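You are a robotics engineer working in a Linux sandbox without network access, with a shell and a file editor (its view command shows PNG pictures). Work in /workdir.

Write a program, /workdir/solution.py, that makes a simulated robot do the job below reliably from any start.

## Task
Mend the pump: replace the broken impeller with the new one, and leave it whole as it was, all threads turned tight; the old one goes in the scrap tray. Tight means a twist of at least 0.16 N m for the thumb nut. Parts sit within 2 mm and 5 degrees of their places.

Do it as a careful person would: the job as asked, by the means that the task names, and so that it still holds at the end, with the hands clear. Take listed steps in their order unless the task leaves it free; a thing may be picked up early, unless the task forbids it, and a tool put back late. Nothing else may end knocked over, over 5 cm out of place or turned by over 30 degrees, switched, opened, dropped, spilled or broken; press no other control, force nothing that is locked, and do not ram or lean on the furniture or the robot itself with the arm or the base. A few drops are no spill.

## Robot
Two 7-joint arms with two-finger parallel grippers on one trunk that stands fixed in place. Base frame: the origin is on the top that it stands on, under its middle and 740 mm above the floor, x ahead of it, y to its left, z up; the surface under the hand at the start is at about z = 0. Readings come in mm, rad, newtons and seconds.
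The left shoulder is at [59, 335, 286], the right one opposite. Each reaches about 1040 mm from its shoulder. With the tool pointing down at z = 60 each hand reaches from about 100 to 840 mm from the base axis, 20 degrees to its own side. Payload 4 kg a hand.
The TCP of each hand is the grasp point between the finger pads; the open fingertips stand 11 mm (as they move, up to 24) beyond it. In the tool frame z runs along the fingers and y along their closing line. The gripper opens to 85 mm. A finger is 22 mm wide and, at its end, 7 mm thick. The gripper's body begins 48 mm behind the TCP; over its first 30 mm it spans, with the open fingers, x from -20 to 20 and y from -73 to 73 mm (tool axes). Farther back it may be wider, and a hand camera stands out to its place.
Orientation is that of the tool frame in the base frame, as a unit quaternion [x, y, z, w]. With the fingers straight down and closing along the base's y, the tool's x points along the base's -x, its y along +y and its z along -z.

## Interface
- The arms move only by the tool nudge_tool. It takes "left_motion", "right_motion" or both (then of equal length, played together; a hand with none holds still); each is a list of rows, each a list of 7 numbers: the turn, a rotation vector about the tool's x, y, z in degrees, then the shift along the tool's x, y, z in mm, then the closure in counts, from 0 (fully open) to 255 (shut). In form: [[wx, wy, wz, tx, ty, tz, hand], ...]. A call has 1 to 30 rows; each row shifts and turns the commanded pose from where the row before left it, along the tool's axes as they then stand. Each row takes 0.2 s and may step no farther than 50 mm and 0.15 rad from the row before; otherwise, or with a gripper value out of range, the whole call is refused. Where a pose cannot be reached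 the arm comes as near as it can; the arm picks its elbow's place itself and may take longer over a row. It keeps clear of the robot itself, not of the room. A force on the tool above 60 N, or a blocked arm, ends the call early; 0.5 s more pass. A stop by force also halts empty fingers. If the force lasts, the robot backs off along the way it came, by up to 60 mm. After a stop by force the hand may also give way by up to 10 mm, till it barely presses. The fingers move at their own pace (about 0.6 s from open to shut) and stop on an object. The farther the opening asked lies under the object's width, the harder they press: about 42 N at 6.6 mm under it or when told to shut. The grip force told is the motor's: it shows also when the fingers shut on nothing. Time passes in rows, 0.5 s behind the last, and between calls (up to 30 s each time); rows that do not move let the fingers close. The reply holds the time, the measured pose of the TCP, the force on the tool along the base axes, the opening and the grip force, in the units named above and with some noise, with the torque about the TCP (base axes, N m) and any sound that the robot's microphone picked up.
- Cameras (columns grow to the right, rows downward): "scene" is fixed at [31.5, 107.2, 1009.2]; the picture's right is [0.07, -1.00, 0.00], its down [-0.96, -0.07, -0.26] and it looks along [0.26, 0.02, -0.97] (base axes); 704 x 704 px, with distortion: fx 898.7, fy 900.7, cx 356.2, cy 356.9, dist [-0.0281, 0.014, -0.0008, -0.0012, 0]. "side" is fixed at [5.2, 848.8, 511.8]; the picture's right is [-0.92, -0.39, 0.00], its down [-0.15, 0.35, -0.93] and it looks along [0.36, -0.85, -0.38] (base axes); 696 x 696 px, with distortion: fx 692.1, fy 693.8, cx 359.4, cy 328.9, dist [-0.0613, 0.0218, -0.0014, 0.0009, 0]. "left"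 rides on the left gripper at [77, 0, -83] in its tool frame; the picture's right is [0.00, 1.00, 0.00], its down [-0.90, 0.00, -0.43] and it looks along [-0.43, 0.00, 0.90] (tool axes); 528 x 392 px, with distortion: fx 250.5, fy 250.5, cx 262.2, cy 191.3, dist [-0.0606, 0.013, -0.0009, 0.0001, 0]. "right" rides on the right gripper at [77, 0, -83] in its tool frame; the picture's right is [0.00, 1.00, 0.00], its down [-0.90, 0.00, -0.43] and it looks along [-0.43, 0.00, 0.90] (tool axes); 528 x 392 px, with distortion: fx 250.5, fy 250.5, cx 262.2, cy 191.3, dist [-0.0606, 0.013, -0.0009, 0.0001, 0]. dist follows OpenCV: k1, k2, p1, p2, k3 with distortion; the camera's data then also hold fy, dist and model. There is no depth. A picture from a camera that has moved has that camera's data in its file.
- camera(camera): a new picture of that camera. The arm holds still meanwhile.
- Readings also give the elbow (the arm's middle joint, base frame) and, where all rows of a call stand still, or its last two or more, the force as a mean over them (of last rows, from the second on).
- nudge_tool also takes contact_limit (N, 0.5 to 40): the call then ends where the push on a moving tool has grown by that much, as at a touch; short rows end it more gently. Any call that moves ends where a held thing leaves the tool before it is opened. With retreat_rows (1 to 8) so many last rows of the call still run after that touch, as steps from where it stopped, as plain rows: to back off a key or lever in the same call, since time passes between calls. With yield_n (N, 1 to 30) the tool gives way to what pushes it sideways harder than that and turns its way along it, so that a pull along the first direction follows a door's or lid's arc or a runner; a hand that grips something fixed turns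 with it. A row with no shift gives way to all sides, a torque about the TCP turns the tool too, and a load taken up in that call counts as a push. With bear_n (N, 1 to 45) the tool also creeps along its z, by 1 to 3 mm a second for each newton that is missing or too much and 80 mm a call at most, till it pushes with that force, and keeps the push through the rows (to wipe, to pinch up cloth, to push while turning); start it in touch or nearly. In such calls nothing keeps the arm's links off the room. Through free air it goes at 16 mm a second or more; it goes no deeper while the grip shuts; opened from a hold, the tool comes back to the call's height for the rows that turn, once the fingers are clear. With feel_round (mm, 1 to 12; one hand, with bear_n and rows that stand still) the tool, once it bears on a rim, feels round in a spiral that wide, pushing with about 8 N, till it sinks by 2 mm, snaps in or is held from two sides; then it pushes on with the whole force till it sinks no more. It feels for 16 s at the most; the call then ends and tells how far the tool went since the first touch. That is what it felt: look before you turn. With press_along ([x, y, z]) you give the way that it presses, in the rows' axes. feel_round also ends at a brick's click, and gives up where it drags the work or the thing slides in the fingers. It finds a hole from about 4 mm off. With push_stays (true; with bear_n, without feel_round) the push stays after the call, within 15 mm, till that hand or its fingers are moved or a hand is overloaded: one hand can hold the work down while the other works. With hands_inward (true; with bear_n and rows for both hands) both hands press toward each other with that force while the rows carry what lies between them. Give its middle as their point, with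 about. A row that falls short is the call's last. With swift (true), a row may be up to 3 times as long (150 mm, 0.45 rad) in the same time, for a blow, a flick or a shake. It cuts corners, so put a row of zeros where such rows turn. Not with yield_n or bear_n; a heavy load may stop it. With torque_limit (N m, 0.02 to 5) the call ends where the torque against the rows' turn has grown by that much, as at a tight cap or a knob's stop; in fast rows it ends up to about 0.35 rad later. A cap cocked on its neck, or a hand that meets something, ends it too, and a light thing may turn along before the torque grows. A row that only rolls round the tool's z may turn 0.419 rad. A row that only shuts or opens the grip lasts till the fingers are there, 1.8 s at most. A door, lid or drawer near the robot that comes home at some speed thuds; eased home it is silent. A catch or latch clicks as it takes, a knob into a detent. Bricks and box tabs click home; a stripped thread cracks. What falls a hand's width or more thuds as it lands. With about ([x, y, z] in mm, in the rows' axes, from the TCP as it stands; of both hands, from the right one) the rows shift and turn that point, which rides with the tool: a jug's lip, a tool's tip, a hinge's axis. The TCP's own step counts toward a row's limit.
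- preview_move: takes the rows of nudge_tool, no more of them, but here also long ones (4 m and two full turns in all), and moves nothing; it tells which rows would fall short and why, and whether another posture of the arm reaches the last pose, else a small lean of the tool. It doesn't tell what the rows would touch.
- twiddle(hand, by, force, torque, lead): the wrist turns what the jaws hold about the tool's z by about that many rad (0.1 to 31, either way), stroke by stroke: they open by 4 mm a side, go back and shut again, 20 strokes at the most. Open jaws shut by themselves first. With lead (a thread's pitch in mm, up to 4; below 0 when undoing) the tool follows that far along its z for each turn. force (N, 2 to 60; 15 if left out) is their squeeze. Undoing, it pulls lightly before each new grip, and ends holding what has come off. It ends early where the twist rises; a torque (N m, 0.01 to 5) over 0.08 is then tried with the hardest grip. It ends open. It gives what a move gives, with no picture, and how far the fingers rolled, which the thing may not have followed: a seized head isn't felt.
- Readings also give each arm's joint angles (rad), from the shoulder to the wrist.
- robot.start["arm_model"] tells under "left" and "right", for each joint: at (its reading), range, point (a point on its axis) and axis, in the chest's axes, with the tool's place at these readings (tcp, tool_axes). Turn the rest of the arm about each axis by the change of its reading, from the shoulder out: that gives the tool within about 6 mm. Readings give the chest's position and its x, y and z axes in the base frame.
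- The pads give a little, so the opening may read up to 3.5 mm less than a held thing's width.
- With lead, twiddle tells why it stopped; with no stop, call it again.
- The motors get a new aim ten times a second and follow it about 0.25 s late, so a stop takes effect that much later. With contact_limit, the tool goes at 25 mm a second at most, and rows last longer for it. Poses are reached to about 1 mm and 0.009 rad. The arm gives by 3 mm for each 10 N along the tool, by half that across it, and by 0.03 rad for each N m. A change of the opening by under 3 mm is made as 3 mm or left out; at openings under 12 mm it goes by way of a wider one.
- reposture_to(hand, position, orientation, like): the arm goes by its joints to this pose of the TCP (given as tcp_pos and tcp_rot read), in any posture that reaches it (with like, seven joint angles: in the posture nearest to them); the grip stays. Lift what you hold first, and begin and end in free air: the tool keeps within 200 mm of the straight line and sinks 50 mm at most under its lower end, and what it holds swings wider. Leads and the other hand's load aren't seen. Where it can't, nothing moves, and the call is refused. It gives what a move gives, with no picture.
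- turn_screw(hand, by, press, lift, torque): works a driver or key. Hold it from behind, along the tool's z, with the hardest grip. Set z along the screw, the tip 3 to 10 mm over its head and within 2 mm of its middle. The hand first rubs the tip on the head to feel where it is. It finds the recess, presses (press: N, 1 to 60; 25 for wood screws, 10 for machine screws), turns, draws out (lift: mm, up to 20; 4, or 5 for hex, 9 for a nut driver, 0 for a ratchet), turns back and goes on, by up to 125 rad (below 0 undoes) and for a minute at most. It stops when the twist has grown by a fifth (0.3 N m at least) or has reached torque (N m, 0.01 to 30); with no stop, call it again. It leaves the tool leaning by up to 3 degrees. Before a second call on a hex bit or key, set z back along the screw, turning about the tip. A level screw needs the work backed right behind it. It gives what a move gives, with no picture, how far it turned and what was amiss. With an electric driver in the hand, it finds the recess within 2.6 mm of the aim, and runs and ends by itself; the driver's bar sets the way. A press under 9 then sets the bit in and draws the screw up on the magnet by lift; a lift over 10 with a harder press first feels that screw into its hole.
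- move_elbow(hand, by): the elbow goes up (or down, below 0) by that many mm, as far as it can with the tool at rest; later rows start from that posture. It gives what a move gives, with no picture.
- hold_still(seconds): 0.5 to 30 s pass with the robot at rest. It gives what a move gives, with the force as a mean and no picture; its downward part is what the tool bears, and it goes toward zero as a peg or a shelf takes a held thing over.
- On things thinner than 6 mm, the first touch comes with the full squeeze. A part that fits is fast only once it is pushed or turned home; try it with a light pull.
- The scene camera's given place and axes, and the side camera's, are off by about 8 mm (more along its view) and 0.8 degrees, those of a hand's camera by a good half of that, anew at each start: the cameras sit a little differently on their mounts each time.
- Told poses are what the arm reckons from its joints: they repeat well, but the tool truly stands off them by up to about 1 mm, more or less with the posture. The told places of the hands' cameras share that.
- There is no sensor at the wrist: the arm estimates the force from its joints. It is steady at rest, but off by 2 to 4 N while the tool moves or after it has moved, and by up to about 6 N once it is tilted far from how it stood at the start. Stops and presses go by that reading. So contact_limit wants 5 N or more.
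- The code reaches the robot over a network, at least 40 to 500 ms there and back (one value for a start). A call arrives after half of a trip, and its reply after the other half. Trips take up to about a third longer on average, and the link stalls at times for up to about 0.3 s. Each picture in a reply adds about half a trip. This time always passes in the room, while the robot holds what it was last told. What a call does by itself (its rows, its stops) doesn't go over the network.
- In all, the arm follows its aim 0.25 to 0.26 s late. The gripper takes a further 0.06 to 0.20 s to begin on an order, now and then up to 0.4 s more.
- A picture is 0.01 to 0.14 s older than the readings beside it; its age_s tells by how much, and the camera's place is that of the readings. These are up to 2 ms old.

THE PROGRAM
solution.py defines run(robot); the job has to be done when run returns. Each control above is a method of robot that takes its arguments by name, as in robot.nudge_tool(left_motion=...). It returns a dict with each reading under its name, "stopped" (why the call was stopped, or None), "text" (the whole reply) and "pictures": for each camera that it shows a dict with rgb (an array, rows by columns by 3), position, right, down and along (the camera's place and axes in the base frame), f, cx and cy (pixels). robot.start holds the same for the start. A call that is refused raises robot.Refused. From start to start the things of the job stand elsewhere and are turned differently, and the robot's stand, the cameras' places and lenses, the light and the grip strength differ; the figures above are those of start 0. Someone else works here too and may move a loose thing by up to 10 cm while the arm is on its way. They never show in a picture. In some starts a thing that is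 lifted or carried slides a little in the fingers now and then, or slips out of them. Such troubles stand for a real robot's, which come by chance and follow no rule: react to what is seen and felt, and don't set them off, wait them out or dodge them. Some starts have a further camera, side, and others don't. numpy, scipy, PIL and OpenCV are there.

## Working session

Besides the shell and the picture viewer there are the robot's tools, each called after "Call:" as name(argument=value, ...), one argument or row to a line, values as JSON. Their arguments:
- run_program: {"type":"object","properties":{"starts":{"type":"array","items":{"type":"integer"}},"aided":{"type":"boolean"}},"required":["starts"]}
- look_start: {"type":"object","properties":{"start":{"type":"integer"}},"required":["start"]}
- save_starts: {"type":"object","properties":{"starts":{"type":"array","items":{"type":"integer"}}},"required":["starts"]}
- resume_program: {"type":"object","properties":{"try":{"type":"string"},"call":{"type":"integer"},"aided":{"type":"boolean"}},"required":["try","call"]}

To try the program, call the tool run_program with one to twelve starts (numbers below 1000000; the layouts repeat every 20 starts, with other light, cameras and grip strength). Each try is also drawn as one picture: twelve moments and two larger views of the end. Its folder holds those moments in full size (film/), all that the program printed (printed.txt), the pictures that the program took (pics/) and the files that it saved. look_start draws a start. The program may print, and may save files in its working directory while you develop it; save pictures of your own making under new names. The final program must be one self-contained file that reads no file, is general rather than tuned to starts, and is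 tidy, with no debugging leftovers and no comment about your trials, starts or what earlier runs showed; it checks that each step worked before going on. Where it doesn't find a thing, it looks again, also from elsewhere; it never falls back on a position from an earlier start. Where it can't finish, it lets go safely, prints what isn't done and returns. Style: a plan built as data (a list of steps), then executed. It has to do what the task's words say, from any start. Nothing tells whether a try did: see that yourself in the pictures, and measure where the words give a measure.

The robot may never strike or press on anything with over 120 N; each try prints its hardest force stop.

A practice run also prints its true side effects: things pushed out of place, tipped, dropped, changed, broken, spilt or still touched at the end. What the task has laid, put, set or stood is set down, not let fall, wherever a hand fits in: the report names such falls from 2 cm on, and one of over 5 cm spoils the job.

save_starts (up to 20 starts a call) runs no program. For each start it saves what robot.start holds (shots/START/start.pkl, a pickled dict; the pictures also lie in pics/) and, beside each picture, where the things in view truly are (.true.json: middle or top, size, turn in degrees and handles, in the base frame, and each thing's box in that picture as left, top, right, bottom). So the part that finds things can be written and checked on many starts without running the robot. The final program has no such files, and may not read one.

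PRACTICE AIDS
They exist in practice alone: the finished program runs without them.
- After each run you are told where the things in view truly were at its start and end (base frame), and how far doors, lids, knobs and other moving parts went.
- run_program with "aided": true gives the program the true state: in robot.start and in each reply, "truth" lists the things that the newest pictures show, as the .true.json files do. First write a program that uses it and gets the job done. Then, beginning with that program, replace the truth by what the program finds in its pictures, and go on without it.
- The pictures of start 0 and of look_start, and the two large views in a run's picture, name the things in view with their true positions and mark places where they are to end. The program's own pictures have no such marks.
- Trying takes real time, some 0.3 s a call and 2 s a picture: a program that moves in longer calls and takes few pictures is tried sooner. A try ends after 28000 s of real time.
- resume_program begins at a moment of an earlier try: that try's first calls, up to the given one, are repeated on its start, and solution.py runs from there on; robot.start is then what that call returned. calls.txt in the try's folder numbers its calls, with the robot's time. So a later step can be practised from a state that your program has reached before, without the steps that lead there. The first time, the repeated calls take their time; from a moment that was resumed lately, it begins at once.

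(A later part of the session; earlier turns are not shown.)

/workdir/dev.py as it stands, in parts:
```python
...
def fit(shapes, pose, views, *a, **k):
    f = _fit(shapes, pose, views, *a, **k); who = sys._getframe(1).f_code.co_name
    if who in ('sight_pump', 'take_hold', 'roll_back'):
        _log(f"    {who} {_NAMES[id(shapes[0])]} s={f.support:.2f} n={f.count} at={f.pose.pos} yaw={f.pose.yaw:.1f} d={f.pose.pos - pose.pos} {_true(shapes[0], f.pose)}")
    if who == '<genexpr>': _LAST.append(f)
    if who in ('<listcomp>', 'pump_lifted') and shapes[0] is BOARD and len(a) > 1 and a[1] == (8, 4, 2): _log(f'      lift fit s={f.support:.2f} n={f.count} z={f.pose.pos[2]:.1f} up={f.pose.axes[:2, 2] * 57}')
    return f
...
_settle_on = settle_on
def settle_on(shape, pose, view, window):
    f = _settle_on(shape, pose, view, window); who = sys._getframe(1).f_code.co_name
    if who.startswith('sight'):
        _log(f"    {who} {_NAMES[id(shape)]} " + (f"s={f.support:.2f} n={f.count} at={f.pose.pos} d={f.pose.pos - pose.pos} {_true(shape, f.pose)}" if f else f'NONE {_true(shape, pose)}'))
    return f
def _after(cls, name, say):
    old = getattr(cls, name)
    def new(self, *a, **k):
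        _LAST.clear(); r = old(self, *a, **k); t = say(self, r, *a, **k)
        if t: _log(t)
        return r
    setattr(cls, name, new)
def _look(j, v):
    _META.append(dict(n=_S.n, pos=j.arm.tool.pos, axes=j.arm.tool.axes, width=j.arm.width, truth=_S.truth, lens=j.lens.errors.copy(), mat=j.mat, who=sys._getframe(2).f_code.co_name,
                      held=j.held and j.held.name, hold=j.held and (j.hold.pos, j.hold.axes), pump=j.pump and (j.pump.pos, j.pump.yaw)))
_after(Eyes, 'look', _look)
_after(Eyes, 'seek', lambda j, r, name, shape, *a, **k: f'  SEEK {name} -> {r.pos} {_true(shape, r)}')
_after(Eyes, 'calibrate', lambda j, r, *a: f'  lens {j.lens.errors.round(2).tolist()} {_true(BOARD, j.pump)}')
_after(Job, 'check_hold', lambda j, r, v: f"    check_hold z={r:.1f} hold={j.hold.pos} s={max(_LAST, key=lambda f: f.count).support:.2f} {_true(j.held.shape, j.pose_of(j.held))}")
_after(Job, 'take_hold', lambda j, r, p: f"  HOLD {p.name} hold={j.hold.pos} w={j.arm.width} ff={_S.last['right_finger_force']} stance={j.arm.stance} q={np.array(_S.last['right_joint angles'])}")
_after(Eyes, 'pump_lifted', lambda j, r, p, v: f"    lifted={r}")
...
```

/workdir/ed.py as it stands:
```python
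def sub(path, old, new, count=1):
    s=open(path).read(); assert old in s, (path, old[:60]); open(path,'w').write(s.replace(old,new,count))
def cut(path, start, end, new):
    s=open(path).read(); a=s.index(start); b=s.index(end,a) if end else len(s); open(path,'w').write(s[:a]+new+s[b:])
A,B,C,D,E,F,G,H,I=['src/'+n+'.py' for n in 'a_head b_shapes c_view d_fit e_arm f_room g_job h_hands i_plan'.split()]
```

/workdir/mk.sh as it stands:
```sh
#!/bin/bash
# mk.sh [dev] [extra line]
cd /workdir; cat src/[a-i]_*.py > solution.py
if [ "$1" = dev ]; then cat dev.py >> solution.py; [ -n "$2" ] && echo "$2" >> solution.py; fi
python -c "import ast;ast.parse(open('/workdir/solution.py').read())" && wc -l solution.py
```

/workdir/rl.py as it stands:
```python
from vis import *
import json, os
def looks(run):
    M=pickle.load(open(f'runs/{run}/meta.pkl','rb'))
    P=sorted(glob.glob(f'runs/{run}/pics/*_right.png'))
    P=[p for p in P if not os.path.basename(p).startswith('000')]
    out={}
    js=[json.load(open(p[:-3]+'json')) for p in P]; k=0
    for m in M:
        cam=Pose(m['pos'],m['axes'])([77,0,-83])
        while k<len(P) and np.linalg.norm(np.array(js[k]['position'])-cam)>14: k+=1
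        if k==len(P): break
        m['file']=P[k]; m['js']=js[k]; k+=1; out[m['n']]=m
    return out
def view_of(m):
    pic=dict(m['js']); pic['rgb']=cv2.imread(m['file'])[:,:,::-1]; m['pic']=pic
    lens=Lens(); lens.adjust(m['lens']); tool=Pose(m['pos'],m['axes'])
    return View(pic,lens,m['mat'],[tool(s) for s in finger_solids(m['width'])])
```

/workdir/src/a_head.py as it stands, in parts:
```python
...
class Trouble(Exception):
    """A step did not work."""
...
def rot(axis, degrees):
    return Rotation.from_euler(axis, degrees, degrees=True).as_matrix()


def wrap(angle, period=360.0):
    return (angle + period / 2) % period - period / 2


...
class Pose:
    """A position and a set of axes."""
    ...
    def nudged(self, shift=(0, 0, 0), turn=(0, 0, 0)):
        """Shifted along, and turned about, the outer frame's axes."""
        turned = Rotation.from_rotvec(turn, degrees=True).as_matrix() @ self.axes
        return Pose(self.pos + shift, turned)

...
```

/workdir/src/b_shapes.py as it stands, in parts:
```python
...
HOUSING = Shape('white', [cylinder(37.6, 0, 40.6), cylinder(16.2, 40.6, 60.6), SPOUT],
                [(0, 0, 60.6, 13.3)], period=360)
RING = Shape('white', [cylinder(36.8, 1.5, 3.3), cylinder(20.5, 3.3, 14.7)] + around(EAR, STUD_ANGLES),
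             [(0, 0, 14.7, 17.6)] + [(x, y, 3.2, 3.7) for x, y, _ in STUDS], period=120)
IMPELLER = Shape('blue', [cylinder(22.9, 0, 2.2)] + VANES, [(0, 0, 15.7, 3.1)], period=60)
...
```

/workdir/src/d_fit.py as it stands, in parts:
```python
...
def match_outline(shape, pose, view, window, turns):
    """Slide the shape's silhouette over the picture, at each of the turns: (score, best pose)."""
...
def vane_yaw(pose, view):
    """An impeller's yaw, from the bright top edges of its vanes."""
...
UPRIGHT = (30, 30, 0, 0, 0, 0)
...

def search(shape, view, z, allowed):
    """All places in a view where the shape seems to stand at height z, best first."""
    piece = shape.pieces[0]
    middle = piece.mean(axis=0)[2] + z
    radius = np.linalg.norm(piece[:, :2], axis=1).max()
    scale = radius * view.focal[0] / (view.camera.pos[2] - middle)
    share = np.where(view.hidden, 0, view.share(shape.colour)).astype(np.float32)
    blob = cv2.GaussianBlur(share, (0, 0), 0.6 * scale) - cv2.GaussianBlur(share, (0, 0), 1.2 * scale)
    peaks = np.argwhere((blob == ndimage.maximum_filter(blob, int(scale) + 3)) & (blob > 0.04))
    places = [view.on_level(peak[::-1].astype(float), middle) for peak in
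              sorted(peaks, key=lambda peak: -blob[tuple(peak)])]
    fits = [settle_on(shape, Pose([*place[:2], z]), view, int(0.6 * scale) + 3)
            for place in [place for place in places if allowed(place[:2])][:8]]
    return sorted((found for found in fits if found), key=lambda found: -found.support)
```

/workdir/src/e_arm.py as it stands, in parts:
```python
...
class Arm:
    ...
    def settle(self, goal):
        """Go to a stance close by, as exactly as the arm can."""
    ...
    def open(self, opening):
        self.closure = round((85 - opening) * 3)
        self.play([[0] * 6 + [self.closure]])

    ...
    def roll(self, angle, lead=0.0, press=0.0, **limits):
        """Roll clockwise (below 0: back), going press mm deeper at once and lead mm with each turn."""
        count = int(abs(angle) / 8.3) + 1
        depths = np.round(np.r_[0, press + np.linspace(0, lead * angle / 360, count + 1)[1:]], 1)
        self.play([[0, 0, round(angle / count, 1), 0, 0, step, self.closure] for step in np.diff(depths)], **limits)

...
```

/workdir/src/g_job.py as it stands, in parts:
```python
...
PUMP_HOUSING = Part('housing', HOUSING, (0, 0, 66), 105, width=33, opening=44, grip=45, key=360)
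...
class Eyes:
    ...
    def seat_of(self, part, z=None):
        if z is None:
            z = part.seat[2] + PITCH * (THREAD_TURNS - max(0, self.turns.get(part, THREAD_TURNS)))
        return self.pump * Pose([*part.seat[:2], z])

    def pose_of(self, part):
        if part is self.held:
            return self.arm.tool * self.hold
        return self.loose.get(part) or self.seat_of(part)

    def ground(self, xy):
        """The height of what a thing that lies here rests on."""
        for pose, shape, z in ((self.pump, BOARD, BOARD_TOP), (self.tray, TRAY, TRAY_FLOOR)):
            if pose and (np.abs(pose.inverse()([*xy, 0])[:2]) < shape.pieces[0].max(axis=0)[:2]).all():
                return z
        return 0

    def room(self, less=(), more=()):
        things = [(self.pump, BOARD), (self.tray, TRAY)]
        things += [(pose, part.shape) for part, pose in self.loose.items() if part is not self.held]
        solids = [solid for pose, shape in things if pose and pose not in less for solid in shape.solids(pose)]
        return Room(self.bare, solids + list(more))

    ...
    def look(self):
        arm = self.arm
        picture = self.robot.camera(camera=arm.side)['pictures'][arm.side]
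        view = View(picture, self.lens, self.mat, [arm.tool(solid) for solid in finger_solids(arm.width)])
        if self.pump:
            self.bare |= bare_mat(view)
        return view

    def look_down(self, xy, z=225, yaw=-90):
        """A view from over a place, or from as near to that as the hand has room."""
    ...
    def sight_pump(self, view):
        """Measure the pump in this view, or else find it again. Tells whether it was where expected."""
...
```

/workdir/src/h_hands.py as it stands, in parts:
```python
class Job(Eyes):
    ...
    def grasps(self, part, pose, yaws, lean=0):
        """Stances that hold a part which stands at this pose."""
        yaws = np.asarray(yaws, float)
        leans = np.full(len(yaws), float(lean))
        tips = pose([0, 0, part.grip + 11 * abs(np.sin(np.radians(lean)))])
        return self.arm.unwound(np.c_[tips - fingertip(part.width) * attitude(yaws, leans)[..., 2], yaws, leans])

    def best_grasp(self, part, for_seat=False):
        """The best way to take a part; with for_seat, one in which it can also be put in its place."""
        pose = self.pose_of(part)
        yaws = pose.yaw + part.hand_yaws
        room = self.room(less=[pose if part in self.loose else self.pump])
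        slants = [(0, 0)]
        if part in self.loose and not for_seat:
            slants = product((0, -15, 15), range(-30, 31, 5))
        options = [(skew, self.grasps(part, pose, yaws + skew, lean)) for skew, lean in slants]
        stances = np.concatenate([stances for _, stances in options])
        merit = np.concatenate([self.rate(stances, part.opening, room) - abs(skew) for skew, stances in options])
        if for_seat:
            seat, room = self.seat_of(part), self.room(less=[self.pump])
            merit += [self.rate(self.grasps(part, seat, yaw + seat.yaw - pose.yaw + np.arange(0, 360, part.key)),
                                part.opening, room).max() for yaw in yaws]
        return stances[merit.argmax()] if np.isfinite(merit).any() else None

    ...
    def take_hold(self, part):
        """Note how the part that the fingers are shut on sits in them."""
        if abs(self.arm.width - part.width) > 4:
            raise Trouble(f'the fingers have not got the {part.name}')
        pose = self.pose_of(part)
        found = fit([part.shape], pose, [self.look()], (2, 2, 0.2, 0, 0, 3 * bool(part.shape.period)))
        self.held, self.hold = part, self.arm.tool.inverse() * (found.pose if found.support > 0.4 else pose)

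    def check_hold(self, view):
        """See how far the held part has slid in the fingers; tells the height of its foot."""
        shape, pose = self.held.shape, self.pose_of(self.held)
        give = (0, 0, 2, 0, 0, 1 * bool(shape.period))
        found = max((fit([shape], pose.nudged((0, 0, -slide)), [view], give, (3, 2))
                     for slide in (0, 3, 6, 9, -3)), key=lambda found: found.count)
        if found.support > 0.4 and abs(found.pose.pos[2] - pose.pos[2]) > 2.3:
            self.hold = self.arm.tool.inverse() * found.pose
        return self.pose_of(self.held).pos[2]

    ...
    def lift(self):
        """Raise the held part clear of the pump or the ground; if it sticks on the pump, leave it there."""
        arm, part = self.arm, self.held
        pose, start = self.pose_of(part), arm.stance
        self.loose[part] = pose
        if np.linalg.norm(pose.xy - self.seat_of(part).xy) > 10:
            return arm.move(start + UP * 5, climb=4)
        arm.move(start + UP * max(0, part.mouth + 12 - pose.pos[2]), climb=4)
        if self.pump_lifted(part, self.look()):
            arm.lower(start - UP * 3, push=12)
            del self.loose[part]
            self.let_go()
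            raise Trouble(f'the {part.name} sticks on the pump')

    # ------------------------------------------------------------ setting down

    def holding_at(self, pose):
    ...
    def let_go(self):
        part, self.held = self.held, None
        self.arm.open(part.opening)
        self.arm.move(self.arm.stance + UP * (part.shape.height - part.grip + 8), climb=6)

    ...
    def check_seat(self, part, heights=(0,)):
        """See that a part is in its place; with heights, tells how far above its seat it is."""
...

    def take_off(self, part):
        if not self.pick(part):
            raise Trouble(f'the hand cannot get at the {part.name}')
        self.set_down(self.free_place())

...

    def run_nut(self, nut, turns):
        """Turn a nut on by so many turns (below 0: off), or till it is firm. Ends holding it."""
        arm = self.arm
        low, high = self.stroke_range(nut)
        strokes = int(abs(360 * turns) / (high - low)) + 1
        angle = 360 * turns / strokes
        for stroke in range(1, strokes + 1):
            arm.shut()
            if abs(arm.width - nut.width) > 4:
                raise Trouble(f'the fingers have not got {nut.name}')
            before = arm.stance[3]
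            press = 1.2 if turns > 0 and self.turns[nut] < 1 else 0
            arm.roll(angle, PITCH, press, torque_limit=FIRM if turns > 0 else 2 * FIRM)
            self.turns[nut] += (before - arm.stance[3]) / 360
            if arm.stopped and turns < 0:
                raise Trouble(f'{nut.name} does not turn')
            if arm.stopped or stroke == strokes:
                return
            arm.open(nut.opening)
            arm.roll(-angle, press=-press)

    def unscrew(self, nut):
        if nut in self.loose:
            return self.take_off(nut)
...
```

```bash
cd /workdir; cp -r src /tmp/src_021; cat > /tmp/p1.py <<'EOF'
from ed import *
cut(D,"def settle_on(","def search(",'''def settle_on(shape, pose, view, window):
    """The shape, upright at the pose's height, within window pixels of that pose; or None.

    It keeps the pose's yaw unless the view speaks for another.
    """
    turns = wrap(np.arange(0, shape.period, 6), shape.period) if shape.period else [0]
    score, match = match_outline(shape, pose, view, window, turns)
    if score < 0.3:
        return None
    if shape is IMPELLER:
        match = fit([shape], match, [view], UPRIGHT, (4, 2)).pose
        return fit([shape], Pose(match.pos, yaw=vane_yaw(match, view)), [view], UPRIGHT, (2, 2))
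    if not shape.period:
        return fit([shape], match, [view], UPRIGHT)
    turned = fit([shape], match, [view], (*UPRIGHT[:5], 20))
    unturned = fit([shape], Pose(turned.pose.pos, pose.axes), [view], (*UPRIGHT[:5], 0.4))
    return turned if turned.count > unturned.count + 10 else unturned


''')
EOF
python /tmp/p1.py
cat > t8.py <<'EOF'
from rl import *
import re,sys
def tr(m,name):
    t=[t for t in m['truth'] if t['name']==name and 'centre' in t]
    if not t: return None
    t=t[0]; off={'pump housing':16.2,'clamp ring':-11.6}.get(name,0)
    return Pose([*(np.array(t['centre'][:2],float)-rot('z',t['yaw'])[:2,0]*off),t['foot_top_z'][0]],yaw=t['yaw'])
for s in (101,102,104,105,106,108,109,110,112,113,114):
    run=f'021_start{s}'; L=looks(run); out=[]
    for l in open(f'runs/{run}/trace.txt'):
        m=re.search(r'#(\d+) +(sight|take_hold|above_seat) (pump housing|housing|clamp ring|new impeller)',l)
        if not m: continue
        e=L[int(m[1])]; name={'housing':'pump housing'}.get(m[3],m[3]); T=tr(e,name); shape={'pump housing':HOUSING,'clamp ring':RING,'new impeller':IMPELLER}[name]
        if T is None: continue
        v=view_of(e); r=[]
        for d in (0,3):
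            p=T.nudged((.5,-.5,0),(0,0,d))
            if m[2]=='take_hold': f=fit([shape],p,[v],(2,2,.2,0,0,.5))
            elif shape is HOUSING: f=settle_on(shape,p,v,14 if m[2]=='sight' else 4)
            else: f=None
            if f: r.append(f'{wrap(f.pose.yaw-T.yaw):.1f}')
        if r: out.append(f'{m[2][0]}{name.split()[1][0].upper()}:'+'/'.join(r))
    print(s,' '.join(out))
EOF
python t8.py
```

```text
101 tR:-0.3/1.5 tH:-0.1/2.7 sH:0.2/0.3 tI:0.1/1.8 sH:0.1/0.2 sH:0.1/0.2 tH:0.4/2.8 aH:0.1/0.2 tR:0.0/0.3
102 tR:-0.3/0.1 tH:-0.2/2.9 sH:-0.1/-0.1 tI:0.4/1.9 sH:-0.1/-0.1 sH:-0.0/-0.1 tH:-0.1/2.9 aH:-0.1/-0.2 tR:-0.4/-0.2
104 tR:0.1/0.4 tH:0.1/3.0 sH:-0.2/-0.3 tI:-0.3/1.9 sH:-0.2/-0.3 sH:-0.0/3.0 sH:-0.3/-0.4 sH:-0.3/-0.4 sH:0.1/3.0 sH:-0.2/-0.3 sH:-0.2/-0.3 sH:-0.1/3.0 tH:-0.0/3.0 aH:-0.2/-0.4 tR:0.5/0.7
105 tR:-0.1/-0.0 tH:-0.1/3.1 sH:-0.3/-0.5 tI:-0.0/1.6 sH:-0.3/-0.5 sH:-0.3/-0.5 tH:-0.5/3.0 aH:-0.1/-0.2 tR:-0.4/-0.3
106 tR:0.0/0.2 tH:0.1/3.0 sH:0.4/0.5 tI:0.2/1.8 sH:0.4/0.5 sH:0.0/3.0 sH:0.3/0.5 sH:0.3/0.5 sH:-0.0/3.0 sH:0.2/0.3 sH:0.3/0.5 sH:0.1/3.1 tH:-0.1/3.1 aH:0.2/0.3 tR:-0.1/0.0
108 tR:-0.3/0.4 tH:0.2/2.9 sH:-0.2/-0.3 tI:0.2/1.8 sH:-0.1/-0.2 sH:-0.3/-0.3 tH:-0.1/2.8 aH:0.2/0.4 tR:0.2/0.4
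109 tR:0.2/0.6 tH:0.3/2.8 sH:0.1/0.2 tI:0.0/1.6 sH:0.0/0.0 sH:0.2/2.9 tH:-0.0/2.9 aH:0.2/0.3 tR:-0.2/0.0
110 tR:0.3/1.0 tH:0.2/2.9 sH:-0.0/-0.0 tI:-0.2/1.7 tI:0.2/1.8 sH:-0.0/-0.0 sH:0.1/0.1 tH:0.0/2.6 aH:0.0/0.0 tR:-0.4/0.0
112 tR:0.1/0.8 tH:-0.0/2.9 sH:-0.1/-0.1 tI:0.1/1.9 sH:-0.1/-0.1 sH:-0.1/-0.1 tH:-0.3/2.9 aH:-0.2/-0.2 tR:0.5/0.8
113 tR:-0.3/1.7 tH:-0.4/2.9 sH:-0.2/-0.3 tI:0.2/1.9 sH:-0.2/-0.2 sH:-0.1/-0.1 tH:-0.1/2.9 aH:-0.2/-0.4 tR:-0.1/0.2
114 tR:-0.6/0.3 tH:-0.3/2.9 sH:0.1/0.1 tI:-0.4/1.8 sH:0.0/0.0 sH:0.0/0.1 tH:0.0/2.9 aH:-0.3/-0.5 tR:-0.3/-0.1
```

```bash
cd /workdir; cat > /tmp/p2.py <<'EOF'
from ed import *
sub(G,'''    def ground(self, xy):''','''    def on_pump(self, part):
        return np.linalg.norm(self.pose_of(part).xy - self.seat_of(part).xy) < 10

    def ground(self, xy):''')
sub(H,"room = self.room(less=[pose if part in self.loose else self.pump])","room = self.room(less=[pose, self.pump] if self.on_pump(part) else [pose])")
sub(H,"if part in self.loose and not for_seat:","if not (self.on_pump(part) or for_seat):")
sub(H,"if np.linalg.norm(pose.xy - self.seat_of(part).xy) > 10:","if not self.on_pump(part):")
sub(H,"(2, 2, 0.2, 0, 0, 3 * bool(part.shape.period))","(2, 2, 0.2, 0, 0, 0.7 * bool(part.shape.period))")
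sub(H,"give = (0, 0, 2, 0, 0, 1 * bool(shape.period))","give = (0, 0, 2, 0, 0, 0.5 * bool(shape.period))")
sub(H,'''    def take_off(self, part):''','''    def check_spout(self):
        view = self.look_down(self.pump.xy, yaw=self.pump.yaw + 180)
        found = self.sight_pump(view) and settle_on(HOUSING, self.seat_of(PUMP_HOUSING), view, 4)
        if not found:
            raise Trouble('the spout is not to be seen')
        if abs(wrap(found.pose.yaw - self.pump.yaw)) > 3:
            self.loose[PUMP_HOUSING] = found.pose
            raise Trouble('the spout does not point as it did')

    def take_off(self, part):''')
sub(H,'''            self.let_go()
        self.check_seat(part)
''','''            self.let_go()
        self.check_seat(part)
        if part is PUMP_HOUSING:
            self.check_spout()
''')
sub(H,'''            arm.roll(-angle, press=-press)
''','''            arm.roll(-angle, press=-press)
            if stroke % 7 == 0:
                self.centre_on(nut)
''')
sub(H,'''    def run_nut(self, nut, turns):''','''    def centre_on(self, nut):
        """Follow a nut with the open fingers: many strokes make the pump creep."""
        if not self.sight_pump(self.look()):
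            raise Trouble('the pump has moved')
        self.arm.settle(self.grasps(nut, self.seat_of(nut), [self.arm.stance[3]])[0])

    def run_nut(self, nut, turns):''')
sub('dev.py',"if who.startswith('sight'):","if who.startswith(('sight', 'check_spout')):")
EOF
python /tmp/p2.py; ./mk.sh dev "VERBOSE=True"
```

```text
1422 solution.py
```

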